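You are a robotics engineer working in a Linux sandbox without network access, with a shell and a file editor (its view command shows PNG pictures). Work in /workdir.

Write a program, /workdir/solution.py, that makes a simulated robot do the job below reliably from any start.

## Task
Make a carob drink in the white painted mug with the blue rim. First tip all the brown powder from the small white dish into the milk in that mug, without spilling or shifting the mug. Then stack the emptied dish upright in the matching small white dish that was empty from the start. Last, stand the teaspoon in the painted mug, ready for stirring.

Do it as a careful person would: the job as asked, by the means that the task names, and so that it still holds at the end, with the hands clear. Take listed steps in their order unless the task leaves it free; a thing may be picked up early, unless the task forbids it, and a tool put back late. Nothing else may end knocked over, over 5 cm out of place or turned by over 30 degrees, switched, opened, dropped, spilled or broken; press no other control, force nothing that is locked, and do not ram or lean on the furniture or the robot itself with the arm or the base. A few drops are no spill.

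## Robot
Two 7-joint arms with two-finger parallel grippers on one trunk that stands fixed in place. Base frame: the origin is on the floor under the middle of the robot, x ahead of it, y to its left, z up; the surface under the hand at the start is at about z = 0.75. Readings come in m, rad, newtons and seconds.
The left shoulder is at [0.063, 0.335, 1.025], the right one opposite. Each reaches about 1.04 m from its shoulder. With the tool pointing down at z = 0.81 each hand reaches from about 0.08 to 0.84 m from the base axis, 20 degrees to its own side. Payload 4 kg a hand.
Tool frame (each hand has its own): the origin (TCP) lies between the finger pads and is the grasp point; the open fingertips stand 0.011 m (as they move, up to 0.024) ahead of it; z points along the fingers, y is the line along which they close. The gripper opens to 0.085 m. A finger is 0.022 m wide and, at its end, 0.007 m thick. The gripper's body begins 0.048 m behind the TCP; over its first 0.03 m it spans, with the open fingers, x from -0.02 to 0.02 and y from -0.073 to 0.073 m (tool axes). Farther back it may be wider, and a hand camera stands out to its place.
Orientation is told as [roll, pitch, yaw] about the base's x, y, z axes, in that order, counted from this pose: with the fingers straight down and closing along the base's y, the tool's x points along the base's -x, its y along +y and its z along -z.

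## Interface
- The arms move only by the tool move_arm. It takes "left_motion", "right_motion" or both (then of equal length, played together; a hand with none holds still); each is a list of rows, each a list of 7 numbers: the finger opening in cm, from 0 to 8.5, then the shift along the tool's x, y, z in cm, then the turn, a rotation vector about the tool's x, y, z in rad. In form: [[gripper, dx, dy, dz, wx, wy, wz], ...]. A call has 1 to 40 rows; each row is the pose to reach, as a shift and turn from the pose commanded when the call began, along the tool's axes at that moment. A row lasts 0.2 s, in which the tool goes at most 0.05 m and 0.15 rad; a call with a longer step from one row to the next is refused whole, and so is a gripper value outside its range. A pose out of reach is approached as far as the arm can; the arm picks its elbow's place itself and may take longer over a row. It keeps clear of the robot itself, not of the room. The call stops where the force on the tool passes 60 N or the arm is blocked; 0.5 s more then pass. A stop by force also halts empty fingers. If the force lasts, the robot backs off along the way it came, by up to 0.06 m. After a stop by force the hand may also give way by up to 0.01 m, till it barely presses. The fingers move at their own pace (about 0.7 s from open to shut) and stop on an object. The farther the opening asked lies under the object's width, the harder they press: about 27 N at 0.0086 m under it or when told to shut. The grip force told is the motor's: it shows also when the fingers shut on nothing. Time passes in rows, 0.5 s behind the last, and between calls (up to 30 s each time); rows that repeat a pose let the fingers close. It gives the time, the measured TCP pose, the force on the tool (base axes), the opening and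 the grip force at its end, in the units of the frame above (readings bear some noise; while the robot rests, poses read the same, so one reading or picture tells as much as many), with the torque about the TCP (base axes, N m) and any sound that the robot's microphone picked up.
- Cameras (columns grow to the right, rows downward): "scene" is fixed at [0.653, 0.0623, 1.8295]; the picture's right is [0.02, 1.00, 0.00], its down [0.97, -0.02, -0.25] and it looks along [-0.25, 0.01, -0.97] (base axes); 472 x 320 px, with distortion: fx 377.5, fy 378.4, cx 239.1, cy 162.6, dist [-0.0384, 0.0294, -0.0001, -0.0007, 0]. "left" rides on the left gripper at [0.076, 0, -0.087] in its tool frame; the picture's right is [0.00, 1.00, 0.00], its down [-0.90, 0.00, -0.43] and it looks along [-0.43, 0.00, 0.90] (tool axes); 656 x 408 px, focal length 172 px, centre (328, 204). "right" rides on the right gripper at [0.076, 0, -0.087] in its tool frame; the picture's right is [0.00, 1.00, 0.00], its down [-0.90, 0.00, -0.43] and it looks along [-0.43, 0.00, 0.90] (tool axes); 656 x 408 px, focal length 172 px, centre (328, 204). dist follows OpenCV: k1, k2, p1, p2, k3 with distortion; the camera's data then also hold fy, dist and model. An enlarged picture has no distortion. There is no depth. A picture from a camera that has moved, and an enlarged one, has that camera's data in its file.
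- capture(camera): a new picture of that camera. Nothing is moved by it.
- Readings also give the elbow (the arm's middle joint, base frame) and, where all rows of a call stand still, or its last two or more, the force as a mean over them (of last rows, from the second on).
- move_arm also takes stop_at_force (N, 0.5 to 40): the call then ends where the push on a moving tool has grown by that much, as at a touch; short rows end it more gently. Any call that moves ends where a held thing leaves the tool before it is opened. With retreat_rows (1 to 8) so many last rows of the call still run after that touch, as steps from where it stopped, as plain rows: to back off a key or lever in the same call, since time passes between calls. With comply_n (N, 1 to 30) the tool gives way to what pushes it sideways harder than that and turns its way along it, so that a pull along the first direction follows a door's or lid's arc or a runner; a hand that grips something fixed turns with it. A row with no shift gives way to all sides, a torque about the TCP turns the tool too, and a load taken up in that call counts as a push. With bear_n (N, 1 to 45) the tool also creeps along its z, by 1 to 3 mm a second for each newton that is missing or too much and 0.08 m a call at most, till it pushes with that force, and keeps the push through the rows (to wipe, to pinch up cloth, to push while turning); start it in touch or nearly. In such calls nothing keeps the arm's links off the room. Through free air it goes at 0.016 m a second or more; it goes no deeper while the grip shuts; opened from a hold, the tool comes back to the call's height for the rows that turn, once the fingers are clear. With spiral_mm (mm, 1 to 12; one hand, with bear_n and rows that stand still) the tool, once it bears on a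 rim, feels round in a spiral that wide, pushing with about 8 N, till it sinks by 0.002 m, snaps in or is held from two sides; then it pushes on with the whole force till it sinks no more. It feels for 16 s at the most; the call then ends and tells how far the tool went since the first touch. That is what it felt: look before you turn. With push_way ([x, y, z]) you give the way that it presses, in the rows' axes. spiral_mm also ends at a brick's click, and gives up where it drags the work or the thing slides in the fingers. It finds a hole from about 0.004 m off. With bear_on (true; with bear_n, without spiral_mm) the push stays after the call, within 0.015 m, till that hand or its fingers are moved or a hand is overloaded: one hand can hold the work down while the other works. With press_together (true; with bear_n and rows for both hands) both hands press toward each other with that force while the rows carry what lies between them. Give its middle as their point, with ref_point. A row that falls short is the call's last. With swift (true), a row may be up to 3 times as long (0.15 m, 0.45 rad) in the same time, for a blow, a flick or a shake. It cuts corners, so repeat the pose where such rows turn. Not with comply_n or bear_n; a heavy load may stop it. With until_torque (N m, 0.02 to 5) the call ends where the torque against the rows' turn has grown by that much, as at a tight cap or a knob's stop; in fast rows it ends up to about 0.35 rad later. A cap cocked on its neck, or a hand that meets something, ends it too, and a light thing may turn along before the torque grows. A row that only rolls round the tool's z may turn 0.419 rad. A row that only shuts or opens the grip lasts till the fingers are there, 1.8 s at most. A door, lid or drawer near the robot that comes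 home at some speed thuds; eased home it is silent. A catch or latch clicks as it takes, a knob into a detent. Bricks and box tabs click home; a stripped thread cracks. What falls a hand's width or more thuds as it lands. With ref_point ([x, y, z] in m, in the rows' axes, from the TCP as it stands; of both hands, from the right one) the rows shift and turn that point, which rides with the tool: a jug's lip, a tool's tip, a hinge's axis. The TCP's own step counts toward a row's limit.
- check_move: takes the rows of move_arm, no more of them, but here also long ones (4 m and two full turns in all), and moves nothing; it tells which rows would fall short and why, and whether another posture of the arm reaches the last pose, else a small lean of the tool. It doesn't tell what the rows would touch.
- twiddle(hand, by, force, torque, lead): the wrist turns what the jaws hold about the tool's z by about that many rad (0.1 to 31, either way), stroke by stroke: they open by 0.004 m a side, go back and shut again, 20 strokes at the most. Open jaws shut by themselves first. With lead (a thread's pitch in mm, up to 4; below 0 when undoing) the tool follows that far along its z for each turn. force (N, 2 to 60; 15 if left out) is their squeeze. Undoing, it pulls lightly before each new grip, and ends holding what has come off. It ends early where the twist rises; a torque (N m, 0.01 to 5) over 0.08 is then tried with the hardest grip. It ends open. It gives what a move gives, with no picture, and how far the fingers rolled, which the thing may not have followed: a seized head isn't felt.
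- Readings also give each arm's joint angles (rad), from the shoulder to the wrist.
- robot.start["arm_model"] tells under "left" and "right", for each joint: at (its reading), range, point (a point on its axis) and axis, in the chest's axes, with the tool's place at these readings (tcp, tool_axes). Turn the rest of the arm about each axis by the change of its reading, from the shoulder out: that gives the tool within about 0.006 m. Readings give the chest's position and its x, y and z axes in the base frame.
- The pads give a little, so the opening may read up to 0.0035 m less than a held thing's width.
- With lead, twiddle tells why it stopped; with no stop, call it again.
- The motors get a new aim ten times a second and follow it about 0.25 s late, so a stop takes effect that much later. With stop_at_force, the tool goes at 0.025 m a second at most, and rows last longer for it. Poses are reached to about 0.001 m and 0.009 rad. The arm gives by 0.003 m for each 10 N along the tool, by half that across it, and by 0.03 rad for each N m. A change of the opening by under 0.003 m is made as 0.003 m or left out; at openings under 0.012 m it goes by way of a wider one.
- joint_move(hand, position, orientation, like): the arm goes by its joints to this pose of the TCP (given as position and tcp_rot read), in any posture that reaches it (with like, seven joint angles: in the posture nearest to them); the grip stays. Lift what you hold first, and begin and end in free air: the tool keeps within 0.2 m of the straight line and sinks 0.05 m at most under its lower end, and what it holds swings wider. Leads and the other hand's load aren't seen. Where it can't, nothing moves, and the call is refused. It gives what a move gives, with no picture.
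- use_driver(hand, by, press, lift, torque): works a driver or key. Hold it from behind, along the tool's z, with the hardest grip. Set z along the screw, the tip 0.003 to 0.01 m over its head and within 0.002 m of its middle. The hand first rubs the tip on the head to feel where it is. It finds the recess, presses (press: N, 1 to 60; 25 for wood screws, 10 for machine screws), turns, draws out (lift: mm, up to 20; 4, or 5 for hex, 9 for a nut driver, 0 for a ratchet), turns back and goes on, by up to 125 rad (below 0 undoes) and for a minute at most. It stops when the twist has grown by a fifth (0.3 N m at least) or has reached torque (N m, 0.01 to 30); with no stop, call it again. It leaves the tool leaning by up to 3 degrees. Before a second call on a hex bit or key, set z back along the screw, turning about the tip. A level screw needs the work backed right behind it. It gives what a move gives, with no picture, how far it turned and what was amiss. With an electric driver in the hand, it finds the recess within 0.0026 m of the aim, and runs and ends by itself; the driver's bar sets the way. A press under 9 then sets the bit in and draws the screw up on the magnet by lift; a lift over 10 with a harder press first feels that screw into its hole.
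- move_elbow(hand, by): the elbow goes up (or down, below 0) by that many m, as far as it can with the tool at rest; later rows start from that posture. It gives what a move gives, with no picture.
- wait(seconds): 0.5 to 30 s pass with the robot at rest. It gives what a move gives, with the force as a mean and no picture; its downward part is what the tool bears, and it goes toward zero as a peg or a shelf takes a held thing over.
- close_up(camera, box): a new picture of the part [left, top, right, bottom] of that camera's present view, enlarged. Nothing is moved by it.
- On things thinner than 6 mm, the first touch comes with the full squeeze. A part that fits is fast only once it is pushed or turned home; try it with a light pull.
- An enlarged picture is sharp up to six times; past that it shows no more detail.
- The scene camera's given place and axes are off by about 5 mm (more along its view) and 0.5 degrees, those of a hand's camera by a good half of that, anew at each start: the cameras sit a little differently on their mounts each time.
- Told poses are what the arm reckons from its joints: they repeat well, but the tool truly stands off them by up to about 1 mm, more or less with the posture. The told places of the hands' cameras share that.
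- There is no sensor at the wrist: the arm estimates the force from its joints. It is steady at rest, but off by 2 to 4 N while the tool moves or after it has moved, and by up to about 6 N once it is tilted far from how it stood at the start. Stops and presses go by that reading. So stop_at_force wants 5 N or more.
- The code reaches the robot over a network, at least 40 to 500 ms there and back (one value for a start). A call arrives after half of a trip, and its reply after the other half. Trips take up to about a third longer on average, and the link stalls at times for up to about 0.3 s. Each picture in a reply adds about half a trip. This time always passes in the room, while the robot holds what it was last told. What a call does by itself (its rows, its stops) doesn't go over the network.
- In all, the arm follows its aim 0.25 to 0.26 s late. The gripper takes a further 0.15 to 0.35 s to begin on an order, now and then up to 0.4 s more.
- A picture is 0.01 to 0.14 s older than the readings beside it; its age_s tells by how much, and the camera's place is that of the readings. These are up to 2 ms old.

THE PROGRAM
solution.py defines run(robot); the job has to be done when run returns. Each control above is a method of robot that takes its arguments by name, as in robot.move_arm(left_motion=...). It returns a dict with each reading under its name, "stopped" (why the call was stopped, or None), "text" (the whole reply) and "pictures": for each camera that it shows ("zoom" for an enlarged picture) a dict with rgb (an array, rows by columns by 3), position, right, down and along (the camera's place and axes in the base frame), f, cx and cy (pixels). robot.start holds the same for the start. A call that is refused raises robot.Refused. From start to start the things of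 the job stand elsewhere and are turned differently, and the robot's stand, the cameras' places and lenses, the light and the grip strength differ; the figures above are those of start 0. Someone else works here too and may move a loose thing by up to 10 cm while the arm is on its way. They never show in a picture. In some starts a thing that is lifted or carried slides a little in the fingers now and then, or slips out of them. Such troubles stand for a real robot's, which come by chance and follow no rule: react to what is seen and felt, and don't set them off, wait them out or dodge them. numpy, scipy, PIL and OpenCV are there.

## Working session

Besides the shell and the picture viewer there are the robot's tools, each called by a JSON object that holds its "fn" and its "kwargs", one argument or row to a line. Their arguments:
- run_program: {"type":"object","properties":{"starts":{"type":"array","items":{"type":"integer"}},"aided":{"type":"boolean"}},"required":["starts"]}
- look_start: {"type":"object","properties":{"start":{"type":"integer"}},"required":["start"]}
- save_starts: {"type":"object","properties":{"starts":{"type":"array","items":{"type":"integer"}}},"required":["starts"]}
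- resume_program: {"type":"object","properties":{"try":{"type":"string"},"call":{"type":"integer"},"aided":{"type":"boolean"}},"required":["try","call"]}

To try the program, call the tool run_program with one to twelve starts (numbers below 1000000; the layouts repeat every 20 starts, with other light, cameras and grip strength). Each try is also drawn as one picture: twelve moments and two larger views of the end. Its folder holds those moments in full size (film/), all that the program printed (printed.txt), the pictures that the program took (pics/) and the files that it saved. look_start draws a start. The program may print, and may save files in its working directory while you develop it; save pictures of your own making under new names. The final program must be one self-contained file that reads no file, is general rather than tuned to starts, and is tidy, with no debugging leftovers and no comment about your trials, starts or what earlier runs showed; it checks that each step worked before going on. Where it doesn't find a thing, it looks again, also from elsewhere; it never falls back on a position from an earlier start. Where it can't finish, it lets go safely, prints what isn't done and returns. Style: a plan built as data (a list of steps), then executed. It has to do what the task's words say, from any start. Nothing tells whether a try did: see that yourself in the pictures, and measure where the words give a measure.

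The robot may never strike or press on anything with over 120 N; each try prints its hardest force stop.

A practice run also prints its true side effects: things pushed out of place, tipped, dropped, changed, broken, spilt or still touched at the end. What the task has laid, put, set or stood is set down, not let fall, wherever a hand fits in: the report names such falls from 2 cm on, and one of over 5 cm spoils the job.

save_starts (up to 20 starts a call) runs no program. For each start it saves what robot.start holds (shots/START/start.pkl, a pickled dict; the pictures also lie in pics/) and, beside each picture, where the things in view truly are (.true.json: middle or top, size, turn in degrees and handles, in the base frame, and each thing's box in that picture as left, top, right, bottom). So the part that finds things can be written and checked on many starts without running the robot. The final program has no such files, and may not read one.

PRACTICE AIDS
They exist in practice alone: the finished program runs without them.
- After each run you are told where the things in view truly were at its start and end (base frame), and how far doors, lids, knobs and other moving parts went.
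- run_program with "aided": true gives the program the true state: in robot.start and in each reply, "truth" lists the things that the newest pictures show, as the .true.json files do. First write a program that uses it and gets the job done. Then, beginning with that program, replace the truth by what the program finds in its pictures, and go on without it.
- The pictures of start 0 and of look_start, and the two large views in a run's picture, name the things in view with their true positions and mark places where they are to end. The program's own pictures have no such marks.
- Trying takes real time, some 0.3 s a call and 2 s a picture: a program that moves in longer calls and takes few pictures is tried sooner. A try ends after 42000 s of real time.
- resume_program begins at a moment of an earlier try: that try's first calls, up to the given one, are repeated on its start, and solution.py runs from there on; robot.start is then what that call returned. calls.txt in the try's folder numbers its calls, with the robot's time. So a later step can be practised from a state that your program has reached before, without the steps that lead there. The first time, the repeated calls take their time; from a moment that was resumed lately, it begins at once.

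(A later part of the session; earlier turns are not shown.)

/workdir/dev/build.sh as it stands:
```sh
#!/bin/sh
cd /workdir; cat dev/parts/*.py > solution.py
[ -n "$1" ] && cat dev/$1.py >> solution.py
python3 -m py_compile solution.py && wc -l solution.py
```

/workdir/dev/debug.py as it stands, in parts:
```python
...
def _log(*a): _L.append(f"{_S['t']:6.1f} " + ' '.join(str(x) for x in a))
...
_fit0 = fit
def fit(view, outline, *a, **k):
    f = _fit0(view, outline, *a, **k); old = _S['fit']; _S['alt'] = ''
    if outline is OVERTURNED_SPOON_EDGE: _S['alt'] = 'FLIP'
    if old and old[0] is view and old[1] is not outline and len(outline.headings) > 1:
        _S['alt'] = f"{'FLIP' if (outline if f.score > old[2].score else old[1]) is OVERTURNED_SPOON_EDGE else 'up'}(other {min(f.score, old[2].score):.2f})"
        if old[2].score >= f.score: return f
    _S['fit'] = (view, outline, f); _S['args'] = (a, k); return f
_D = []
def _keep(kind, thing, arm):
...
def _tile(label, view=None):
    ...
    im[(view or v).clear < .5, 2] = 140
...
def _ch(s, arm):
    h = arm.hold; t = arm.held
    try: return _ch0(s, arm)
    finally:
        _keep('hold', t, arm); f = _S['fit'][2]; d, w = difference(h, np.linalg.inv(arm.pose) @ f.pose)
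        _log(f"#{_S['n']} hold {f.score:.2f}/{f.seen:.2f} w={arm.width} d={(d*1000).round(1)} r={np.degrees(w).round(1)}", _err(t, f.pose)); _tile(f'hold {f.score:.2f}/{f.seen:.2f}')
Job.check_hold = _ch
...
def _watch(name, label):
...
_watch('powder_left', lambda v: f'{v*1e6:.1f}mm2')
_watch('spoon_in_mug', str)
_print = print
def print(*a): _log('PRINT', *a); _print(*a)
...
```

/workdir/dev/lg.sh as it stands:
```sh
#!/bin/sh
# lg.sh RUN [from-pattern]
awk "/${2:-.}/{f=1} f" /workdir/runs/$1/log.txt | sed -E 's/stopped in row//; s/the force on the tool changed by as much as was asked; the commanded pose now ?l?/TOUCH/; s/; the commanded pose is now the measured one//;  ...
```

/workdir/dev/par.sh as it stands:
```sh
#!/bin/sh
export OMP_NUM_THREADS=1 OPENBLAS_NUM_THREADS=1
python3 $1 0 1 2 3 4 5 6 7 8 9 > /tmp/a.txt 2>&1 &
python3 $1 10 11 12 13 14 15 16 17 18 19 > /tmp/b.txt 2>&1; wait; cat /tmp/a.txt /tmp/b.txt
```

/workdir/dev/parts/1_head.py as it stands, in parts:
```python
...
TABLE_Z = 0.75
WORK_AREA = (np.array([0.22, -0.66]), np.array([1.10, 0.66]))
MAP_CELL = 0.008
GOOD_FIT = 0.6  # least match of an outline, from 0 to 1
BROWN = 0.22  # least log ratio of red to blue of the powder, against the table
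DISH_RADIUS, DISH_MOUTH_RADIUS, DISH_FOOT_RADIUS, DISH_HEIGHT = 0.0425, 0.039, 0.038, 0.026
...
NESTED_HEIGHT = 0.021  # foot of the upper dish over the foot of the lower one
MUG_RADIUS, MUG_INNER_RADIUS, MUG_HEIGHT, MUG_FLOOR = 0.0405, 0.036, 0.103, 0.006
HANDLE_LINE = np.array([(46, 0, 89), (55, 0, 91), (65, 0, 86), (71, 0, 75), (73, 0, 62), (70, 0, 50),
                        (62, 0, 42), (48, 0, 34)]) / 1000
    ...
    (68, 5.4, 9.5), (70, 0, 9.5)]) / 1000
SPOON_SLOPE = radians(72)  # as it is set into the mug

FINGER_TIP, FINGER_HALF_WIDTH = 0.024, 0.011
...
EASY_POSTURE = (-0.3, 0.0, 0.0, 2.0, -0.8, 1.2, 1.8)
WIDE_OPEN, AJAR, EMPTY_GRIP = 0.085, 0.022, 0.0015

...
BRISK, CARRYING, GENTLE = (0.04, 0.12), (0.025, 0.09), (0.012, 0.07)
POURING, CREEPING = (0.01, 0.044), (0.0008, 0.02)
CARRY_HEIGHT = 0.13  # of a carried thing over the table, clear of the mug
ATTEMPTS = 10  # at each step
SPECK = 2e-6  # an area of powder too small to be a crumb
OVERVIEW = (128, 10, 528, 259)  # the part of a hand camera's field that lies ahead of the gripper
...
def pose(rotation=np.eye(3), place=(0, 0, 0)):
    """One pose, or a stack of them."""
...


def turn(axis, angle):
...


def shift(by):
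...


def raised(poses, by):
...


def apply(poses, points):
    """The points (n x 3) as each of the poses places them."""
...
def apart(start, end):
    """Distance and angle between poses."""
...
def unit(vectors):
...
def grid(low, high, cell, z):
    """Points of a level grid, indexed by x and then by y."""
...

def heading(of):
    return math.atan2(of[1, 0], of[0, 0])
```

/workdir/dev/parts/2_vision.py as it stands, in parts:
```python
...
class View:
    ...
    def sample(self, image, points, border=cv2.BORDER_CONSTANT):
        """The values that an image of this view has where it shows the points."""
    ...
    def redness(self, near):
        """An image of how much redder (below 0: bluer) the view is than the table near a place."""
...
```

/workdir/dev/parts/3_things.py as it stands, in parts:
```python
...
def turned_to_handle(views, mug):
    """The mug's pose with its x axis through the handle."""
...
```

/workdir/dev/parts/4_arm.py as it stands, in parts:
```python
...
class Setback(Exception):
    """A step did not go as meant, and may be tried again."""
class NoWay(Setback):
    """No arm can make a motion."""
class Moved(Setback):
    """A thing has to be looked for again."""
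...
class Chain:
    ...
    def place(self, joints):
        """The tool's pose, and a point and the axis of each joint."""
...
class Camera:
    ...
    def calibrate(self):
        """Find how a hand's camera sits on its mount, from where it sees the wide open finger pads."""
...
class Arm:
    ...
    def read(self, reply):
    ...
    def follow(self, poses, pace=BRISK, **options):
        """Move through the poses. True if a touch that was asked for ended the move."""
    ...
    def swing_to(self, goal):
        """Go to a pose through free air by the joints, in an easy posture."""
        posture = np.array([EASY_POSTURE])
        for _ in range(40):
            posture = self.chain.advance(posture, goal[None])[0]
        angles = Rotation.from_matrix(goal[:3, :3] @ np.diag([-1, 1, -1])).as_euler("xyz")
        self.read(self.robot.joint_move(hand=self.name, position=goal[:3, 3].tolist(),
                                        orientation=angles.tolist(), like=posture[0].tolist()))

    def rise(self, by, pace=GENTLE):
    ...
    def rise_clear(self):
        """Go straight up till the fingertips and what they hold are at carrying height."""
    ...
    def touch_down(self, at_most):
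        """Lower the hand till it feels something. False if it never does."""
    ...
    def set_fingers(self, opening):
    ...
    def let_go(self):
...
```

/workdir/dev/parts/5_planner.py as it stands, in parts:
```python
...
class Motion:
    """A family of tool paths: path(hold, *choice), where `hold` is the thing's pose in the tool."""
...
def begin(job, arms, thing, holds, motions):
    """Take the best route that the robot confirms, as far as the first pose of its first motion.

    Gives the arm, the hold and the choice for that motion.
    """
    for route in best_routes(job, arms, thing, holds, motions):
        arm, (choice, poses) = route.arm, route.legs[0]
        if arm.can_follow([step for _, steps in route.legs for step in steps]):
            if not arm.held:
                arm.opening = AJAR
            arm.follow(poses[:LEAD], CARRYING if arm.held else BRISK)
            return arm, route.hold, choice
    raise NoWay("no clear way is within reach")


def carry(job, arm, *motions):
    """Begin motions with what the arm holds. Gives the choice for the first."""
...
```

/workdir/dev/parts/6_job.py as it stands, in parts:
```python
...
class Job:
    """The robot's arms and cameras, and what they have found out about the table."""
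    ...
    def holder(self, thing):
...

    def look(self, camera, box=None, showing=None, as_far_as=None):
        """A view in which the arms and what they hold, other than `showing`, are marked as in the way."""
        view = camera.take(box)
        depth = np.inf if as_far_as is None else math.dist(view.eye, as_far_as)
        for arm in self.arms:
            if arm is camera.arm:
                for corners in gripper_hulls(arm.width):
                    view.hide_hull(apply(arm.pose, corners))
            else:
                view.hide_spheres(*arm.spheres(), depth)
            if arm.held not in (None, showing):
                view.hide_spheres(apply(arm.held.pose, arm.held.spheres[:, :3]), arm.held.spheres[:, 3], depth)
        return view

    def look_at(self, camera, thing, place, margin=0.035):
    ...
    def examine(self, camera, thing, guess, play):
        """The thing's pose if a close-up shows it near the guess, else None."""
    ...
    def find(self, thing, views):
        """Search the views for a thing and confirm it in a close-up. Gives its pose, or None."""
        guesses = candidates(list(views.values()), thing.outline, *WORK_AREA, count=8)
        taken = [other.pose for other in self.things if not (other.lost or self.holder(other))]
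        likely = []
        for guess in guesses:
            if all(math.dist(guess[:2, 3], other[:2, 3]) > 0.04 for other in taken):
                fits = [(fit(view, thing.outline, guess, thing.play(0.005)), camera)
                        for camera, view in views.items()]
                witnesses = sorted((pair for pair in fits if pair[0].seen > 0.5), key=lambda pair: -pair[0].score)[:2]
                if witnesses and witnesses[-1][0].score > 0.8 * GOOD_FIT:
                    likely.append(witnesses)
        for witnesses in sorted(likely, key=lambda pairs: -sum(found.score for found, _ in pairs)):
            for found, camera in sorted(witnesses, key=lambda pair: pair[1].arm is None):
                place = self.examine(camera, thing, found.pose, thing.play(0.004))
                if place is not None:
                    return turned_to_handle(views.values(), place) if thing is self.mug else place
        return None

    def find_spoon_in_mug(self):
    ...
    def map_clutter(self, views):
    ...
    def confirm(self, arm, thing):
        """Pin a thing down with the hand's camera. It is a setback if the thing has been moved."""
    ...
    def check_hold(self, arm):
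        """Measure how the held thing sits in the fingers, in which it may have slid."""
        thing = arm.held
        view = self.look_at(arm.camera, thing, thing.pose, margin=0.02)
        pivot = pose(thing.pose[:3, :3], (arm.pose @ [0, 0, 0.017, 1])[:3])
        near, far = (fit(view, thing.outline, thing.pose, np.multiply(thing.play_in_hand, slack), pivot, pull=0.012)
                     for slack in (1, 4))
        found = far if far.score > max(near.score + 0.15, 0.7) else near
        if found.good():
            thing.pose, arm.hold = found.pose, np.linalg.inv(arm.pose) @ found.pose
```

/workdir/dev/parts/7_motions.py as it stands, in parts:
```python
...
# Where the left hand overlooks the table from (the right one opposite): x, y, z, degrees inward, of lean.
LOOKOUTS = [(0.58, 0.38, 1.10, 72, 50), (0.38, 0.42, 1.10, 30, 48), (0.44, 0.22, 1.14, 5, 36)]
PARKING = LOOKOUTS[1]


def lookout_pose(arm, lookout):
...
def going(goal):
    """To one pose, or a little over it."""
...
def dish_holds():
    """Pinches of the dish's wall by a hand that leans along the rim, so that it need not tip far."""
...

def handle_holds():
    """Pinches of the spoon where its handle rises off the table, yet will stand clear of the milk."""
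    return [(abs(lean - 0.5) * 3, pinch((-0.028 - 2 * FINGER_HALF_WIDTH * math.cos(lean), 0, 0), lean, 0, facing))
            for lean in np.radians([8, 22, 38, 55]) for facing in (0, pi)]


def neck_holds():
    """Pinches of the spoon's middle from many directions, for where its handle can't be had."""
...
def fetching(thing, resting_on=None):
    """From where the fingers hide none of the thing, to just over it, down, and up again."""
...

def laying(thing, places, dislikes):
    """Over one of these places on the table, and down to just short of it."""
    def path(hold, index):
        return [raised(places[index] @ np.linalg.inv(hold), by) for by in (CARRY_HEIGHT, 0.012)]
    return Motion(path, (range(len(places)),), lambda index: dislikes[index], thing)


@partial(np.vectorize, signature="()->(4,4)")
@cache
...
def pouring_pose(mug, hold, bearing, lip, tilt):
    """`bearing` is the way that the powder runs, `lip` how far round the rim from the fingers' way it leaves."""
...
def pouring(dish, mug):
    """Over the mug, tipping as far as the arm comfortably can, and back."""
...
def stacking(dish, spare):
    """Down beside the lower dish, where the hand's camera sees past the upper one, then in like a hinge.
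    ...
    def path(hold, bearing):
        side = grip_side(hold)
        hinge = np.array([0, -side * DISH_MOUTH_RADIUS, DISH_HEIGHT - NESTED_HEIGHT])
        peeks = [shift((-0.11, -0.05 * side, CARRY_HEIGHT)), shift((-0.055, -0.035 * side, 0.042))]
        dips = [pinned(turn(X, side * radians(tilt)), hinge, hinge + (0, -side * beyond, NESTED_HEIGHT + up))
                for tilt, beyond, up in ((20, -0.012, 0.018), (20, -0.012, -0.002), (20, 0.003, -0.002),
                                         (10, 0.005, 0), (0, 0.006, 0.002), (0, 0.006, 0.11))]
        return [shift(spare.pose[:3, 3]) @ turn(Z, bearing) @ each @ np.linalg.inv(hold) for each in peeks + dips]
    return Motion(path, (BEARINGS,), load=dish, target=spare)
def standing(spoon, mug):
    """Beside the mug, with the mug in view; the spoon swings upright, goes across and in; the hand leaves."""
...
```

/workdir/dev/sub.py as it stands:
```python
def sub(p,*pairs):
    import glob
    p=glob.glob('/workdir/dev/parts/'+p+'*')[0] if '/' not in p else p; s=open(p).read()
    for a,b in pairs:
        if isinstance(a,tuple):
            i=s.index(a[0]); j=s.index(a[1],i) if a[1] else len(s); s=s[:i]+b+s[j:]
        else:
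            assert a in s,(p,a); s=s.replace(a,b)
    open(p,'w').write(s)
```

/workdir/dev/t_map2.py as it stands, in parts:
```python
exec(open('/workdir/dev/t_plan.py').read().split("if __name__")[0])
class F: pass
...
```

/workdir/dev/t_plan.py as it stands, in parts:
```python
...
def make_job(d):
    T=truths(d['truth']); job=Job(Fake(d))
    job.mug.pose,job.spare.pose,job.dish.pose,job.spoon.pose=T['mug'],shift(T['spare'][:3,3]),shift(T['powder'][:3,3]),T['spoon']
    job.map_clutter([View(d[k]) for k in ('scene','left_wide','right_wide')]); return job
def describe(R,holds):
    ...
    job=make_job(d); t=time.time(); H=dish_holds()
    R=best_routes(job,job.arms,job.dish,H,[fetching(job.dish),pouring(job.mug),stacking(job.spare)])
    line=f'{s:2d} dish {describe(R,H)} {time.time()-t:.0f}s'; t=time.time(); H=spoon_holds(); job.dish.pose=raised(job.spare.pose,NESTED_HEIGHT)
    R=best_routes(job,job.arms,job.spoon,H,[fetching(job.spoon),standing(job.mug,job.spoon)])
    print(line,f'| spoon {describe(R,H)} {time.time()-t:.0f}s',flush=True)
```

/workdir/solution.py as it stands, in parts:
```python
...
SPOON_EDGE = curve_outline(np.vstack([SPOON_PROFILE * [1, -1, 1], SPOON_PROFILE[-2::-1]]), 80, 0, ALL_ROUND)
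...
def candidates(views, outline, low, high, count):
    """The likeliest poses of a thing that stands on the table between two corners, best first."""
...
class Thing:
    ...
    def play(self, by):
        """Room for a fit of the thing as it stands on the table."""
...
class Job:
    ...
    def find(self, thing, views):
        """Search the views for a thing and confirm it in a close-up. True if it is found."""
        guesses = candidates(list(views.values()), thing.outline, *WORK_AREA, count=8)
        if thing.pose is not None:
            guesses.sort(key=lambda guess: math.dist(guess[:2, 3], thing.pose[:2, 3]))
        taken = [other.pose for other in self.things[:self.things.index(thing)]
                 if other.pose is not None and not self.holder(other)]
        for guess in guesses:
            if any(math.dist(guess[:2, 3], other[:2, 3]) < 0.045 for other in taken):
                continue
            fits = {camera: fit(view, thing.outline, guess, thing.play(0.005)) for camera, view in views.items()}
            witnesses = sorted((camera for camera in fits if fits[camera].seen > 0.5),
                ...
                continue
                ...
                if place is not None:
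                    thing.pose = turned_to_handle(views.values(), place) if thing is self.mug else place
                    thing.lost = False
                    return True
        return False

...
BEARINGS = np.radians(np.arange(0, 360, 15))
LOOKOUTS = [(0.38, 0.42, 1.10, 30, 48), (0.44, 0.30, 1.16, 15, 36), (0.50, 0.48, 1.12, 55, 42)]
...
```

```bash
cd /workdir && cat > dev/parts/8_steps.py <<'E'
# ---------------------------------------------------------------------------- the steps

def is_parked(arm, lookout=LOOKOUTS[0]):
    return max(apart(arm.pose, lookout_pose(arm, lookout))) < 0.06


def park(job, lookout=LOOKOUTS[0]):
    """Take the empty hands up and away from the things."""
    for arm in job.arms:
        if not (arm.held or is_parked(arm, lookout)):
            arm.rise_clear()
            try:
                begin(job, [arm], None, [(0, np.eye(4))], [going(lookout_pose(arm, lookout))])
            except NoWay:
                arm.swing_to(lookout_pose(arm, lookout))


def overview(job, lookout):
    park(job, lookout)
    for arm in job.arms:
        arm.camera.calibrate()
    return {camera: job.look(camera, OVERVIEW if camera.arm and not camera.arm.held else None)
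            for camera in job.cameras}


def search(job):
    """Find the things that are lost, from other lookouts if need be. Gives the last views."""
    for lookout in LOOKOUTS:
        views = overview(job, lookout)
        for thing in job.missing():
            job.find(thing, views)
        if not job.missing():
            park(job)
            return views
    raise Setback(f"the {job.missing()[0].name} is not to be seen")


def survey(job):
    """Find the things of the job, and map what else stands on the table."""
    sideways = overview(job, LOOKOUTS[1])
    job.map_clutter([*search(job).values(), *(sideways[arm.camera] for arm in job.arms)])


def pick_up(job, thing, holds, *later):
    """Grip and lift a thing with the hand and the hold that suit the later motions best."""
    motion = fetching(thing, resting_on=job.spare if thing.pose[2, 3] > TABLE_Z + 0.005 else None)
    arm, hold, choice = begin(job, job.arms, thing, holds, [motion, *later])
    job.confirm(arm, thing)
    arm.follow([motion.path(hold, *choice)[1]], CARRYING)
    job.confirm(arm, thing)
    grasp = motion.path(hold, *choice)[2]
    if thing is job.spoon:
        arm.follow([raised(grasp, 0.008)], GENTLE)
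        if not arm.touch_down(0.018):
            raise Moved(thing)
        arm.rise(0.0003)
    elif arm.follow([grasp], GENTLE, stop_at_force=10):
        raise Moved(thing)
    arm.set_fingers(0)
    if not EMPTY_GRIP < arm.width < WIDEST_GRIP:
        arm.let_go()
        raise Moved(thing, "was missed by the fingers")
    arm.held, arm.hold = thing, hold
    arm.rise_clear()
    return arm


def put_down(job, arm):
    """Set what the hand holds on an open part of the table."""
    thing, motion = arm.held, laying(arm.held, job.room)
    choice = carry(job, arm, motion)
    if not arm.follow(motion.path(arm.hold, *choice)[1:], GENTLE, stop_at_force=8) and not arm.touch_down(0.025):
        raise Setback(f"the {thing.name} did not meet the table")
    arm.let_go()
    thing.lost = True
    arm.rise_clear()


def take_dish(job):
    later = [] if job.poured else [pouring(job.dish, job.mug)]
    arm = pick_up(job, job.dish, dish_holds(), *later, stacking(job.dish, job.spare))
    if not job.check_hold(arm):
        raise NoWay("the dish is not held as meant")


def powder_left(job, arm):
    """The area of powder that the hand's camera sees in the dish that it holds."""
    view, cell = job.look_at(arm.camera, job.dish, job.dish.pose, margin=0.005), 0.0005
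    mouth = grid([-DISH_RADIUS] * 2, [DISH_RADIUS] * 2, cell, DISH_HEIGHT)
    inside = np.hypot(mouth[..., 0], mouth[..., 1]) < DISH_MOUTH_RADIUS - 0.002
    mouth = apply(job.dish.pose, mouth)
    colour = view.sample(view.redness(job.mug.pose[:3, 3]), mouth)[inside & (view.sample(view.clear, mouth) > 0.99)]
    return (colour > np.percentile(colour, 30) + BROWN).sum() * cell ** 2


def pour(job):
    arm = job.holder(job.dish)
    bearing, lip, farthest = carry(job, arm, pouring(job.dish, job.mug), stacking(job.dish, job.spare))

    def tip_to(tilt, pace):
        now = tilt_of(job.dish.pose)
        tilts = np.linspace(now, tilt, 2 + int(abs(tilt - now) / (0.95 * pace[1])))[1:]
        arm.follow([pouring_pose(job.mug, arm.hold, bearing, lip, each) for each in tilts], pace)

    try:
        for tilt in np.radians([40, 62]):
            job.check_hold(arm)
            tip_to(tilt, GENTLE)
            job.confirm(arm, job.mug)
        for _ in range(4):
            tip_to(farthest, POURING)
            job.robot.wait(seconds=1)
            left = powder_left(job, arm)
            if left < SPECK:
                break
            tip_to(farthest - radians(25), CARRYING)
        job.poured = left < 15 * SPECK
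    finally:
        if arm.held:
            tip_to(0, CARRYING)
    job.dish.looks_right = white_rim
    arm.rise_clear()


def stack(job):
    arm, motion = job.holder(job.dish), stacking(job.dish, job.spare)
    choice = carry(job, arm, motion)
    for stage in (1, 2):
        job.check_hold(arm)
        job.confirm(arm, job.spare)
        arm.follow([motion.path(arm.hold, *choice)[stage]], CARRYING)
    dipped, *drawn, clear = motion.path(arm.hold, *choice)[3:]
    if arm.follow([dipped], GENTLE, stop_at_force=8):
        raise Setback("the dish met the other one's rim")
    if not arm.follow(drawn, EASING, stop_at_force=8) and not arm.touch_down(0.012):
        raise Moved(job.spare)
    arm.let_go()
    job.spare.pose = shift([*job.dish.pose[:2, 3], TABLE_Z])
    arm.follow([clear, shift(-0.08 * job.dish.pose[:3, 0]) @ clear], CARRYING)
    seen = (job.examine(camera, job.dish, raised(job.spare.pose, NESTED_HEIGHT), [.004, .004, .002, .05, .05, 0])
            for camera in (arm.camera, *job.cameras))
    job.dish.pose = next((place for place in seen if place is not None), None)
    if job.dish.pose is None:
        raise Moved(job.dish, "did not stay on the other one")


def is_stacked(job):
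    if job.dish.lost or job.holder(job.dish):
        return False
    nested = raised(job.spare.pose, NESTED_HEIGHT)
    return apart(job.dish.pose, nested)[0] < 0.012 and tilt_of(job.dish.pose) < radians(5)


def take_spoon(job):
    try:
        pick_up(job, job.spoon, handle_holds(), standing(job.spoon, job.mug))
    except NoWay:
        put_down(job, pick_up(job, job.spoon, neck_holds(), laying(job.spoon, job.room)))
        search(job)
        pick_up(job, job.spoon, handle_holds(), standing(job.spoon, job.mug))


def stand_spoon(job):
    arm, motion = job.holder(job.spoon), standing(job.spoon, job.mug)
    choice = carry(job, arm, motion)
    job.confirm(arm, job.mug)
    if arm.width > ON_EDGE:
        job.check_hold(arm)
    _, upright, above, deep, back, clear = motion.path(arm.hold, *choice)
    arm.follow([upright, above], CARRYING)
    if arm.follow([deep], GENTLE, stop_at_force=8):
        arm.follow([above], GENTLE)
        raise Setback("the teaspoon met something on its way into the mug")
    fingertips = apply(arm.pose, np.array([(side * FINGER_HALF_WIDTH, 0, FINGER_TIP) for side in (1, -1)]))
    arm.touch_down(np.clip(fingertips[:, 2].min() - (TABLE_Z + MUG_HEIGHT - DRY_DEPTH), 0.001, 0.02))
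    arm.let_go()
    job.spoon.lost = True
    arm.follow([back, clear], GENTLE)
    search(job)


def spoon_stands(job):
    return not (job.spoon.lost or job.holder(job.spoon)) and job.spoon.pose[2, 3] > TABLE_Z + MUG_HEIGHT / 2


@dataclass
class Step:
    what: str
    action: Callable
    done: Callable  # the check that it has worked
    needs: "Step" = None  # an earlier step that has to be repeated if it has come undone


TAKE_DISH = Step("pick up the dish of powder", take_dish, lambda job: job.holder(job.dish))
TAKE_SPOON = Step("pick up the teaspoon", take_spoon, lambda job: job.holder(job.spoon))
CLEAR_HANDS = Step("take the hands clear", park, lambda job: all(map(is_parked, job.arms)))
PLAN = [
    Step("find the mug, the dishes and the teaspoon", survey, lambda job: job.room.any() and not job.missing()),
    TAKE_DISH,
    Step("tip the powder into the mug", pour, lambda job: job.poured, needs=TAKE_DISH),
    Step("stack the emptied dish in the other one", stack, is_stacked, needs=TAKE_DISH),
    CLEAR_HANDS,
    TAKE_SPOON,
    Step("stand the teaspoon in the mug", stand_spoon, spoon_stands, needs=TAKE_SPOON),
    CLEAR_HANDS,
]


def recover(job, setback):
    """Get clear and find what is lost. Where there was no way, start afresh with empty hands."""
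    for arm in job.arms:
        arm.rise_clear()
    if job.missing():
        search(job)
    if isinstance(setback, NoWay):
        withdraw(job)
        survey(job)


def withdraw(job):
    for arm in job.arms:
        if arm.held:
            arm.rise_clear()
            put_down(job, arm)
    park(job)


def carry_out(job, step):
    """Work at a step till its check holds. False if it never does."""
    setback = None
    for _ in range(ATTEMPTS):
        try:
            if setback:
                recover(job, setback)
            for each in filter(None, (step.needs, step)):
                if not (step.done(job) or each.done(job)):
                    each.action(job)
            if step.done(job):
                return True
            raise Setback("it has not worked")
        except (Setback, job.robot.Refused) as error:
            setback = error
            print(f"{step.what}: {error}")
    return False


def run(robot):
    job = Job(robot)
    for number, step in enumerate(PLAN):
        if not carry_out(job, step):
            carry_out(job, replace(CLEAR_HANDS, action=withdraw))
            print("Not done: " + "; ".join(each.what for each in PLAN[number:] if not each.done(job)))
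            return
E
python3 - <<'E'
exec(open('/workdir/dev/sub.py').read())
sub('7_',("LOOKOUTS = [(0.58, 0.38, 1.10, 72, 50), (0.38, 0.42, 1.10, 30, 48), (0.44, 0.22, 1.14, 5, 36)]\nPARKING = LOOKOUTS[1]\n","LOOKOUTS = [(0.38, 0.42, 1.10, 30, 48), (0.58, 0.38, 1.10, 72, 50), (0.44, 0.22, 1.14, 5, 36)]\n"),
(("def laying","@partial"),'''def laying(thing, room):
    """Over an open place on the table within easy reach, and down to just short of it."""
    cells = np.argwhere(room[::5, ::5] > 0.08) * 5
    spots = WORK_AREA[0] + cells * MAP_CELL
    dislikes = (8 * np.linalg.norm(spots - thing.pose[:2, 3], axis=1) - 20 * np.minimum(room[tuple(cells.T)], 0.15)
                + 30 * abs(np.linalg.norm(spots, axis=1) - EASY_REACH))
    if not len(spots):
        raise Setback("there is no open place on the table")
    places = shift(np.column_stack([spots, np.full(len(spots), TABLE_Z)]))

    def path(hold, spot, bearing):
        grasp = places[np.int_(spot)] @ turn(Z, bearing) @ np.linalg.inv(hold)
        return [raised(grasp, CARRY_HEIGHT), raised(grasp, 0.012)]
    return Motion(path, (np.argsort(dislikes)[:8], BEARINGS[::3]),
                  lambda spot, bearing: dislikes[np.int_(spot)] + 3 * abs(np.cos(bearing)), thing)


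'''),
("""(10, 0.005, 0), (0, 0.006, 0.002), (0, 0.006, 0.11))]
        return [shift(spare.pose[:3, 3]) @ turn(Z, bearing) @ each @ np.linalg.inv(hold) for each in peeks + dips]""",
"""(10, 0.005, 0), (0, 0.006, 0.002), (0, 0.006, 0.04))]
        return [shift(spare.pose[:3, 3]) @ turn(Z, bearing) @ each @ np.linalg.inv(hold)
                for each in (*peeks, *dips, shift((-0.08, 0, CARRY_HEIGHT)))]"""))
sub('8_',("dipped, *drawn, clear = ","dipped, *drawn, out, clear = "),("arm.follow([clear, shift(-0.08 * job.dish.pose[:3, 0]) @ clear], CARRYING)","arm.follow([out, clear], GENTLE)"))
sub('5_',("            if not arm.held:\n","            if thing and not arm.held:\n"))
sub('1_',("WIDE_OPEN, AJAR, EMPTY_GRIP = 0.085, 0.022, 0.0015","""WIDE_OPEN, AJAR = 0.085, 0.022
EMPTY_GRIP, WIDEST_GRIP = 0.0012, 0.013
ON_EDGE = 0.0045  # a narrower grip holds the spoon's handle by its flat faces
EASY_REACH = 0.58
FREE_AIR_Z = 1.12"""),("POURING, CREEPING = (0.01, 0.044), (0.0008, 0.02)","POURING, EASING, CREEPING = (0.01, 0.044), (0.003, 0.03), (0.0008, 0.02)"),
("HANDLE_LINE =","DRY_DEPTH = 0.011  # how far under the mug's rim the fingers may go\nHANDLE_LINE ="),
("def heading(of):\n    return math.atan2(of[1, 0], of[0, 0])","def tilt_of(place):\n    return math.acos(np.clip(place[2, 2], -1, 1))"))
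sub('4_',('''"""Go to a pose through free air by the joints, in an easy posture."""
''','''"""Rise into free air and go from there to a pose by the joints, in an easy posture."""
        up_and_in = Z - 0.3 * unit(self.pose[:3, 3] * [1, 1, 0])
        self.follow([shift(max(FREE_AIR_Z - self.pose[2, 3], 0) * up_and_in) @ self.pose])
'''))
sub('6_',("    def look(self",'''    def missing(self):
        return [thing for thing in self.things if thing.lost]

    def look(self'''),
(""" and confirm it in a close-up. Gives its pose, or None.\"\"\"
""",""" and confirm it in a close-up. It stays lost if they don't show it.\"\"\"
        if thing is self.spoon and self.poured and not self.mug.lost and self.find_spoon_in_mug():
            return
"""),
("""                    return turned_to_handle(views.values(), place) if thing is self.mug else place
        return None
""","""                    thing.pose = turned_to_handle(views.values(), place) if thing is self.mug else place
                    thing.lost = False
                    return
"""))
sub('/workdir/dev/t_plan.py',("    job.map_clutter(","    for t in job.things: t.lost=False\n    job.map_clutter("),("pouring(job.mug),stacking(job.spare)","pouring(job.dish,job.mug),stacking(job.dish,job.spare)"),("spoon_holds","handle_holds"),("standing(job.mug,job.spoon)","standing(job.spoon,job.mug)"))
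E
dev/build.sh && dev/par.sh dev/t_plan.py
```

```text
1320 solution.py
 0 dish left hold4 cost 4.5 [300] [240  35 148] [285] 12s | spoon left hold2 cost 2.4 [0] [225   7] 1s
 1 dish right hold5 cost 5.5 [90] [120  35 148] [60] 12s | spoon right hold2 cost 1.4 [0] [135  -7] 1s
 2 dish right hold5 cost 6.5 [60] [135  35 148] [45] 11s | spoon right hold2 cost 1.4 [0] [135  -7] 1s
 3 dish right hold5 cost 4.5 [75] [120  15 148] [105] 14s | spoon right hold2 cost 5.5 [0] [120   7] 1s
 4 dish left hold4 cost 3.7 [300] [240  35 148] [300] 13s | spoon left hold3 cost 2.5 [0] [75 -7] 1s
 5 dish right hold5 cost 6.5 [135] [135  15 148] [45] 11s | spoon left hold3 cost 2.1 [0] [45 -7] 1s
 6 dish left hold4 cost 3.6 [285] [225  35 148] [285] 13s | spoon right hold2 cost 1.5 [0] [120  -7] 1s
 7 dish right hold5 cost 4.9 [105] [135  35 148] [90] 12s | spoon right hold3 cost 1.7 [0] [300  -7] 1s
 8 dish right hold5 cost 4.5 [120] [120  35 148] [90] 12s | spoon right hold3 cost 1.5 [0] [300   7] 1s
 9 dish left hold4 cost 4.3 [300] [240  35 148] [315] 12s | spoon left hold2 cost 2.2 [0] [240   7] 1s
10 dish right hold5 cost 5.4 [75] [105  55 148] [60] 11s | spoon NONE 0s
11 dish right hold3 cost 7.1 [135] [120  35 136] [60] 12s | spoon left hold3 cost 2.7 [0] [60  7] 1s
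12 dish right hold5 cost 3.9 [75] [105  35 148] [75] 13s | spoon NONE 0s
13 dish left hold4 cost 3.7 [300] [255  35 148] [315] 13s | spoon right hold2 cost 1.4 [0] [150  -7] 1s
14 dish left hold4 cost 3.4 [285] [240  35 148] [300] 14s | spoon right hold3 cost 2.8 [0] [120   7] 0s
15 dish left hold2 cost 7.1 [315] [240  35 136] [15] 9s | spoon right hold2 cost 1.9 [0] [135  -7] 1s
16 dish right hold5 cost 4.8 [90] [120  35 148] [90] 13s | spoon right hold3 cost 2.0 [0] [135   7] 0s
17 dish right hold5 cost 6.0 [75] [135  35 148] [75] 10s | spoon NONE 0s
18 dish NONE 11s | spoon right hold1 cost 6.0 [0] [285  -7] 0s
19 dish right hold4 cost 9.6 [120] [300  35 148] [0] 11s | spoon right hold1 cost 6.8 [0] [285  -7] 0s
```

```bash
cd /workdir && python3 - <<'E'
exec(open('/workdir/dev/sub.py').read())
sub('7_',("-0.028 - 2","-0.030 - 2"),("[8, 22, 38, 55]","[1, 10, 22, 38, 55]"))
sub('1_',("radians(72)","radians(71)"))
sub('/workdir/dev/debug.py',("_watch('spoon_in_mug', str)\n","""_mc0 = Job.map_clutter
def _pack(v):
    d = dict(v.__dict__); d['log'] = np.clip(np.exp(v.log) - 16, 0, 255).round().astype(np.uint8); d['clear'] = np.packbits(v.clear > .5); return d
def _mc(s, views):
    import pickle; _mc0(s, views)
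    st = {k: v for k, v in {**s.robot.start, **_S['r']}.items() if k != 'pictures'}; st['pictures'] = s.robot.start['pictures']
    pickle.dump(dict(views=[_pack(v) for v in views], start=st, poses=[t.pose for t in s.things], truth=_S['truth']), open(f"state{_S['n']}.pkl", 'wb'))
    _log('MAP calibrated', [a.camera.correction is not None for a in s.arms])
Job.map_clutter = _mc
"""),("_tile(f'hold {f.score:.2f}/{f.seen:.2f}')","_tile(f'hold {f.score:.2f}/{f.seen:.2f}')"),
("""        _keep('hold', t, arm); f = _S['fit'][2];""","""        far = _S['fit'][2]
        if t.pose is not far.pose: _S['fit'] = _S['prev']
        _keep('hold', t, arm); f = _S['fit'][2];"""),
("hold {f.score:.2f}/{f.seen:.2f} w=","hold {f.score:.2f}/{f.seen:.2f} (far {far.score:.2f}) w="),
("old = _S['fit'];","old = _S['prev'] = _S['fit'];"))
E
cat > dev/x_collect.py <<'E'
def _mugshots(s):
    for c in s.cameras:
        v = s.look_at(c, s.mug, s.mug.pose, margin=0.04)
        _D.append(dict(kind='mug', name='teaspoon', view=_pack(v), truth=_S['truth'], n=_S['n'], pose=s.mug.pose, cam=c.name))
def _fs(s):
    _mugshots(s); t = [t for t in _S['truth'] if t['name'] == 'teaspoon']
    if t and t[0]['centre'][2] > 0.8:
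        s.spoon.pose = shift(t[0]['centre']); s.spoon.lost = False; return True
Job.find_spoon_in_mug = _fs
def _extra(job):
    _mugshots(job); views = overview(job, LOOKOUTS[0])
    for g in candidates(list(views.values()), SPOON_EDGE, *WORK_AREA, count=5):
        fits = sorted(((_fit0(v, SPOON_EDGE, g, job.spoon.play(.005)), c) for c, v in views.items()), key=lambda p: -p[0].score * (p[0].seen > .5))
        for f, c in fits[:2]:
            _D.append(dict(kind='cand', name='teaspoon', view=_pack(job.look_at(c, job.spoon, f.pose)), truth=_S['truth'], n=_S['n'], pose=f.pose, cam=c.name, scores=[p[0].score for p in fits], true=apart(g, job.spoon.pose)[0] < .02))
    _S['x'] = 1
PLAN.insert(5, Step('collect', _extra, lambda job: 'x' in _S))
E
cat > dev/build.sh <<'E'
#!/bin/sh
cd /workdir; cat dev/parts/*.py > solution.py
for x in "$@"; do cat dev/$x.py >> solution.py; done
python3 -m py_compile solution.py && wc -l solution.py
E
dev/build.sh debug x_collect
```

```text
1437 solution.py
```

{"fn": "run_program", "kwargs": {
  "starts": [58,50,55,57,52,59],
  "aided": true
}}

```text
start 58: the program ran to its end; ended at 241 s after 148 calls; force stops 0; side effects: none; picture: runs/019_start58/film.png
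truly, at the start (base frame, m): small dish middle [0.597, 0.036, 0.763], turned -167.0 degrees; painted mug middle [0.676, 0.181, 0.801], turned 105.0 degrees; small dish middle [0.811, 0.202, 0.763], turned 56.0 degrees; teaspoon middle [0.601, -0.159, 0.757], turned -164.0 degrees; lid middle [0.697, 0.325, 0.849], turned -75.0 degrees; carob jar middle [0.697, 0.325, 0.801], turned -75.0 degrees
truly, at the end (base frame, m): small dish middle [0.597, 0.036, 0.763], turned -167.0 degrees; painted mug middle [0.676, 0.181, 0.801], turned 105.0 degrees; small dish middle [0.811, 0.202, 0.763], turned 56.0 degrees; teaspoon middle [0.601, -0.159, 0.757], turned -164.0 degrees; kitchen scale tare button middle [0.534, 0.49, 0.769], slid to -0.0 (shut 0.0, open 0.002); coaster middle [0.557, -0.335, 0.753], turned -78.0 degrees; lid middle [0.697, 0.325, 0.849], turned -75.0 degrees; kitchen scale middle [0.617, 0.55, 0.759], turned -87.0 degrees
truly, parts that move: kitchen scale tare button slides from 0 (shut) to 2 (open) mm: -0 at the start, -0 to -0 on the way, -0 at the end; syrup bottle flip lid turns from 0 (shut) to 150 (open) degrees: -0 at the start, -0 to -0 on the way, -0 at the end
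pick up the dish of powder: no clear way is within reach
pick up the dish of powder: no clear way is within reach
pick up the dish of powder: no clear way is within reach
pick up the dish of powder: no clear way is within reach
pick up the dish of powder: no clear way is within reach
pick up the dish of powder: no clear way is within reach
pick up the dish of powder: no clear way is within reach
pick up the dish of powder: no clear way is within reach
pick up the dish of powder: no clear way is within reach
pick up the dish of powder: no clear way is within reach
Not done: pick up the dish of powder; tip the powder into the mug; stack the emptied dish in the other one; collect; pick up the teaspoon; stand the teaspoon in the mug

start 50: the program ran to its end; ended at 593 s after 327 calls; force stops 0; side effects: none; picture: runs/019_start50/film.png
truly, at the start (base frame, m): small dish middle [0.58, -0.037, 0.763], turned 40.0 degrees; painted mug middle [0.748, -0.102, 0.801], turned 169.0 degrees; small dish middle [0.742, 0.165, 0.763], turned 26.0 degrees; teaspoon middle [0.795, -0.218, 0.757], turned 161.0 degrees
truly, at the end (base frame, m): small dish middle [0.542, -0.023, 0.763], turned -165.0 degrees; painted mug middle [0.748, -0.102, 0.801], turned 169.0 degrees; small dish middle [0.742, 0.165, 0.763], turned 26.0 degrees; teaspoon middle [0.795, -0.218, 0.757], turned 161.0 degrees
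truly, parts that move: kitchen scale tare button slides from 0 (shut) to 2 (open) mm: -0 at the start, -0 to -0 on the way, -0 at the end
pick up the dish of powder: the dish is not held as meant
pick up the dish of powder: the dish is not held as meant
pick up the dish of powder: the dish is not held as meant
pick up the dish of powder: the dish is not held as meant
pick up the dish of powder: the dish is not held as meant
pick up the dish of powder: the dish is not held as meant
pick up the dish of powder: the dish is not held as meant
pick up the dish of powder: the dish is not held as meant
pick up the dish of powder: the dish is not held as meant
pick up the dish of powder: the dish is not held as meant
Not done: pick up the dish of powder; tip the powder into the mug; stack the emptied dish in the other one; collect; pick up the teaspoon; stand the teaspoon in the mug

start 55: the program ran to its end; ended at 735 s after 327 calls; force stops 0; side effects: none; picture: runs/019_start55/film.png
truly, at the start (base frame, m): small dish middle [0.676, 0.425, 0.763], turned 0.0 degrees; painted mug middle [0.486, -0.01, 0.801], turned 174.0 degrees; small dish middle [0.935, 0.261, 0.763], turned 57.0 degrees; teaspoon middle [0.685, -0.111, 0.757], turned 37.0 degrees
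truly, at the end (base frame, m): small dish middle [0.58, 0.141, 0.763], turned -36.0 degrees; painted mug middle [0.486, -0.01, 0.801], turned 174.0 degrees; small dish middle [0.935, 0.261, 0.763], turned 57.0 degrees; teaspoon middle [0.685, -0.111, 0.757], turned 37.0 degrees
truly, parts that move: kitchen scale tare button slides from 0 (shut) to 2 (open) mm: -0 at the start, -0 to -0 on the way, -0 at the end; syrup bottle flip lid turns from 0 (shut) to 150 (open) degrees: -0 at the start, -0 to -0 on the way, -0 at the end
pick up the dish of powder: the dish is not held as meant
pick up the dish of powder: the dish is not held as meant
pick up the dish of powder: the dish is not held as meant
pick up the dish of powder: the dish is not held as meant
pick up the dish of powder: the dish is not held as meant
pick up the dish of powder: the dish is not held as meant
pick up the dish of powder: the dish is not held as meant
pick up the dish of powder: the dish is not held as meant
pick up the dish of powder: the dish is not held as meant
pick up the dish of powder: the dish is not held as meant
Not done: pick up the dish of powder; tip the powder into the mug; stack the emptied dish in the other one; collect; pick up the teaspoon; stand the teaspoon in the mug

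start 57: the program ran to its end; ended at 667 s after 327 calls; force stops 0; side effects: none; picture: runs/019_start57/film.png
truly, at the start (base frame, m): small dish middle [0.683, 0.243, 0.763], turned 73.0 degrees; painted mug middle [0.564, 0.144, 0.801], turned -98.0 degrees; small dish middle [0.697, 0.119, 0.763], turned -108.0 degrees; teaspoon middle [0.718, -0.276, 0.757], turned -145.0 degrees; kitchen scale tare button middle [0.644, 0.39, 0.769], slid to -0.0 (shut 0.0, open 0.002)
truly, at the end (base frame, m): small dish middle [0.502, -0.3, 0.763], turned -120.0 degrees; painted mug middle [0.564, 0.144, 0.801], turned -98.0 degrees; small dish middle [0.697, 0.119, 0.763], turned -108.0 degrees; teaspoon middle [0.718, -0.276, 0.757], turned -145.0 degrees; kitchen scale tare button middle [0.644, 0.39, 0.769], slid to -0.0 (shut 0.0, open 0.002)
truly, parts that move: kitchen scale tare button slides from 0 (shut) to 2 (open) mm: -0 at the start, -0 to -0 on the way, -0 at the end
pick up the dish of powder: the dish is not held as meant
pick up the dish of powder: the dish is not held as meant
pick up the dish of powder: the dish is not held as meant
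pick up the dish of powder: the dish is not held as meant
pick up the dish of powder: the dish is not held as meant
pick up the dish of powder: the dish is not held as meant
pick up the dish of powder: the dish is not held as meant
pick up the dish of powder: the dish is not held as meant
pick up the dish of powder: the dish is not held as meant
pick up the dish of powder: the dish is not held as meant
Not done: pick up the dish of powder; tip the powder into the mug; stack the emptied dish in the other one; collect; pick up the teaspoon; stand the teaspoon in the mug

start 52: the program ran to its end; ended at 634 s after 328 calls; force stops 0; side effects: none; picture: runs/019_start52/film.png
truly, at the start (base frame, m): small dish middle [0.663, -0.001, 0.763], turned 107.0 degrees; painted mug middle [0.515, -0.174, 0.801], turned -158.0 degrees; small dish middle [0.597, 0.308, 0.763], turned 93.0 degrees; teaspoon middle [0.693, -0.299, 0.757], turned -180.0 degrees; lid middle [0.73, 0.275, 0.849], turned -75.0 degrees; carob jar middle [0.73, 0.275, 0.801], turned -75.0 degrees
truly, at the end (base frame, m): small dish middle [0.58, -0.02, 0.763], turned 54.0 degrees; painted mug middle [0.515, -0.174, 0.801], turned -158.0 degrees; small dish middle [0.597, 0.308, 0.763], turned 93.0 degrees; teaspoon middle [0.693, -0.299, 0.757], turned -180.0 degrees; kitchen scale tare button middle [0.567, 0.44, 0.769], slid to -0.0 (shut 0.0, open 0.002); coaster middle [0.59, -0.385, 0.753], turned -78.0 degrees; kitchen scale middle [0.65, 0.5, 0.759], turned -87.0 degrees
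truly, parts that move: kitchen scale tare button slides from 0 (shut) to 2 (open) mm: -0 at the start, -0 to -0 on the way, -0 at the end; syrup bottle flip lid turns from 0 (shut) to 150 (open) degrees: -0 at the start, -0 to -0 on the way, -0 at the end
pick up the dish of powder: the dish is not held as meant
pick up the dish of powder: the dish is not held as meant
pick up the dish of powder: the dish is not held as meant
pick up the dish of powder: the dish is not held as meant
pick up the dish of powder: the dish is not held as meant
pick up the dish of powder: the dish is not held as meant
pick up the dish of powder: the dish is not held as meant
pick up the dish of powder: the dish is not held as meant
pick up the dish of powder: the dish is not held as meant
pick up the dish of powder: the dish is not held as meant
Not done: pick up the dish of powder; tip the powder into the mug; stack the emptied dish in the other one; collect; pick up the teaspoon; stand the teaspoon in the mug

start 59: the program ran to its end; ended at 618 s after 312 calls; force stops 0; side effects: carob dish was dropped, not set down; picture: runs/019_start59/film.png
truly, at the start (base frame, m): small dish middle [0.528, 0.349, 0.763], turned 172.0 degrees; painted mug middle [0.66, -0.003, 0.801], turned 125.0 degrees; small dish middle [0.677, 0.141, 0.763], turned -151.0 degrees; teaspoon middle [0.452, -0.39, 0.757], turned -122.0 degrees; coaster middle [0.562, -0.385, 0.753], turned -78.0 degrees
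truly, at the end (base frame, m): small dish middle [0.54, 0.216, 0.763], turned 3.0 degrees; painted mug middle [0.66, -0.003, 0.801], turned 125.0 degrees; small dish middle [0.677, 0.141, 0.763], turned -151.0 degrees; teaspoon middle [0.452, -0.39, 0.757], turned -122.0 degrees; coaster middle [0.562, -0.385, 0.753], turned -78.0 degrees; kitchen scale middle [0.622, 0.5, 0.759], turned -87.0 degrees; lid middle [0.702, 0.275, 0.849], turned -75.0 degrees
truly, parts that move: kitchen scale tare button slides from 0 (shut) to 2 (open) mm: -0 at the start, -0 to -0 on the way, -0 at the end; syrup bottle flip lid turns from 0 (shut) to 150 (open) degrees: -0 at the start, -0 to -0 on the way, -0 at the end
pick up the dish of powder: the dish is not held as meant
pick up the dish of powder: the powder dish slipped out of the fingers
pick up the dish of powder: the dish is not held as meant
pick up the dish of powder: the dish is not held as meant
pick up the dish of powder: the dish is not held as meant
pick up the dish of powder: the dish is not held as meant
pick up the dish of powder: the dish is not held as meant
pick up the dish of powder: the dish is not held as meant
pick up the dish of powder: the dish is not held as meant
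pick up the dish of powder: the dish is not held as meant
Not done: pick up the dish of powder; tip the powder into the mug; stack the emptied dish in the other one; collect; pick up the teaspoon; stand the teaspoon in the mug
```

```bash
cd /workdir; python3 - <<'E'
exec(open('/workdir/dev/sub.py').read())
sub('6_',("np.linalg.inv(arm.pose) @ found.pose\n","np.linalg.inv(arm.pose) @ found.pose\n        return found.score > 0.7 * GOOD_FIT\n"),("in which it may have slid.","in which it may have slid. False if it isn't seen."))
E
dev/lg.sh 019_start59 | grep -B12 -A5 "left the tool" | cut -c1-150; grep -h " hold " runs/019_*/log.txt | awk '{print $4}' | cut -d/ -f1 | sort -n | awk '{a[NR]=$1} END{print a[1],a[int(NR/10)],a[int(NR/2)],a[NR]}'; grep -h MAP runs/019_*/log.txt | grep -c False
```

```text
 69.8 #35 ROUTE powder dish left hold0 cost 0.1 [1089 270] 0s q [ 0.12 0.83 0.48 1.41 -1.05 1.52 2.16]
 80.1 #37 EXTRA 21 (left): TOUCH [0.5812, 0.1885, 0.7847] F [-2.7, -0.2, -0.6] w 0.0061
 86.8 #41 ROUTE None left hold0 cost 0.4 [0] 0s q [-0.13 -0.19 0.77 2.14 -0.78 1.13 1.77]
 89.6 #43 ROUTE None left hold0 cost 1.4 [0] 0s q [-0.19 0.61 0.65 1.29 -1.12 1.81 2.08]
 92.4 #45 ROUTE None right hold0 cost 0.2 [0] 0s q [-0.62 0.57 -0.13 1.27 -0.78 1.54 1.89]
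 96.2 #50 ROUTE None left hold0 cost 0.8 [0] 0s q [-0.06 -0.21 0.83 2.16 -0.78 1.1 1.77]
 98.9 #52 ROUTE None right hold0 cost 0.3 [0] 0s q [-0.94 -0.12 0.1 2.14 -0.89 1.26 1.91]
 98.9 #56 see powder dish by left: ok 0.92/1.00 d=2.1 err [ 1.5 -2.6 0. ] tilt 0.0/0
 98.9 MAP calibrated [True, True]
 117.7 #58 ROUTE powder dish left hold4 cost 8.3 [285] [240 35 148] [345] 10s q [-0.1 0.9 0.56 1.67 -1.25 1.62 2.44]
 117.7 #59 see powder dish by left: ok 0.86/0.88 d=2.2 err [ 0.2 -0.8 0. ] tilt 0.0/0
 120.1 #61 see powder dish by left: ok 0.91/0.69 d=0.7 err [ 0.3 -0.2 0. ] tilt 0.0/0
 126.1 #64 EXTRA heard: thud 6 (left): the held thing left the tool; the commanded pose is now the measured [0.5762, 0.2034, 0.9107] F [-2.8, -0.5, -0
 126.1 PRINT pick up the dish of powder: the powder dish slipped out of the fingers
 129.1 #66 ROUTE None left hold0 cost 0.5 [0] 0s q [-0.02 -0.22 0.86 2.15 -0.76 1.1 1.75]
 129.1 #70 see powder dish by left: ok 0.94/1.00 d=1.0 err [ 1.1 -2.2 0. ] tilt 0.0/0
 148.2 #72 ROUTE powder dish left hold4 cost 8.3 [300] [240 35 148] [345] 11s q [-0.05 0.84 0.63 1.87 -1.44 1.52 2.44]
 148.2 #73 see powder dish by left: ok 0.92/0.85 d=2.7 err [-0.4 0. 0. ] tilt 0.0/0
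0.66 0.74 0.83 0.95
0
```

```bash
cd /workdir && sed -n 60,65p runs/019_start59/calls.txt; grep -h " hold " runs/019_*/log.txt | grep -o "w=[0-9.]*" | sort | uniq -c | tr '\n' ' '; cat > solution.py <<'E'
import numpy as np
from scipy.spatial.transform import Rotation
def run(robot):
    r=robot.start
    for i in range(8):
        R=Rotation.from_euler('xyz',r['left_tcp_rot']).as_matrix()@np.diag([-1,1,-1])
        t=[t for t in r['truth'] if t['name']=='small dish']; t=min(t,key=lambda t:np.linalg.norm(np.array(t['centre'])-r['left_position']))
        print(r['time_s'],r['left_grip_width'],r['left_gripper_force'],(R.T@(np.array(t['centre'])-r['left_position'])*1000).round(1),t['tilt'],r.get('stopped'))
        d=R.T@[0,0,2.2]
        r=robot.move_arm(left_motion=[[0,*d,0,0,0]])
E
```

```text
60 120.1 s move_arm
61 120.4 s close_up
62 122.5 s move_arm
63 124.0 s move_arm
64 126.1 s move_arm
65 126.4 s check_move
      2 w=0.0051       6 w=0.0055       2 w=0.0056       2 w=0.006      11 w=0.0061       5 w=0.0063      17 w=0.0064       3 w=0.0067       1 w=0.0069 
```

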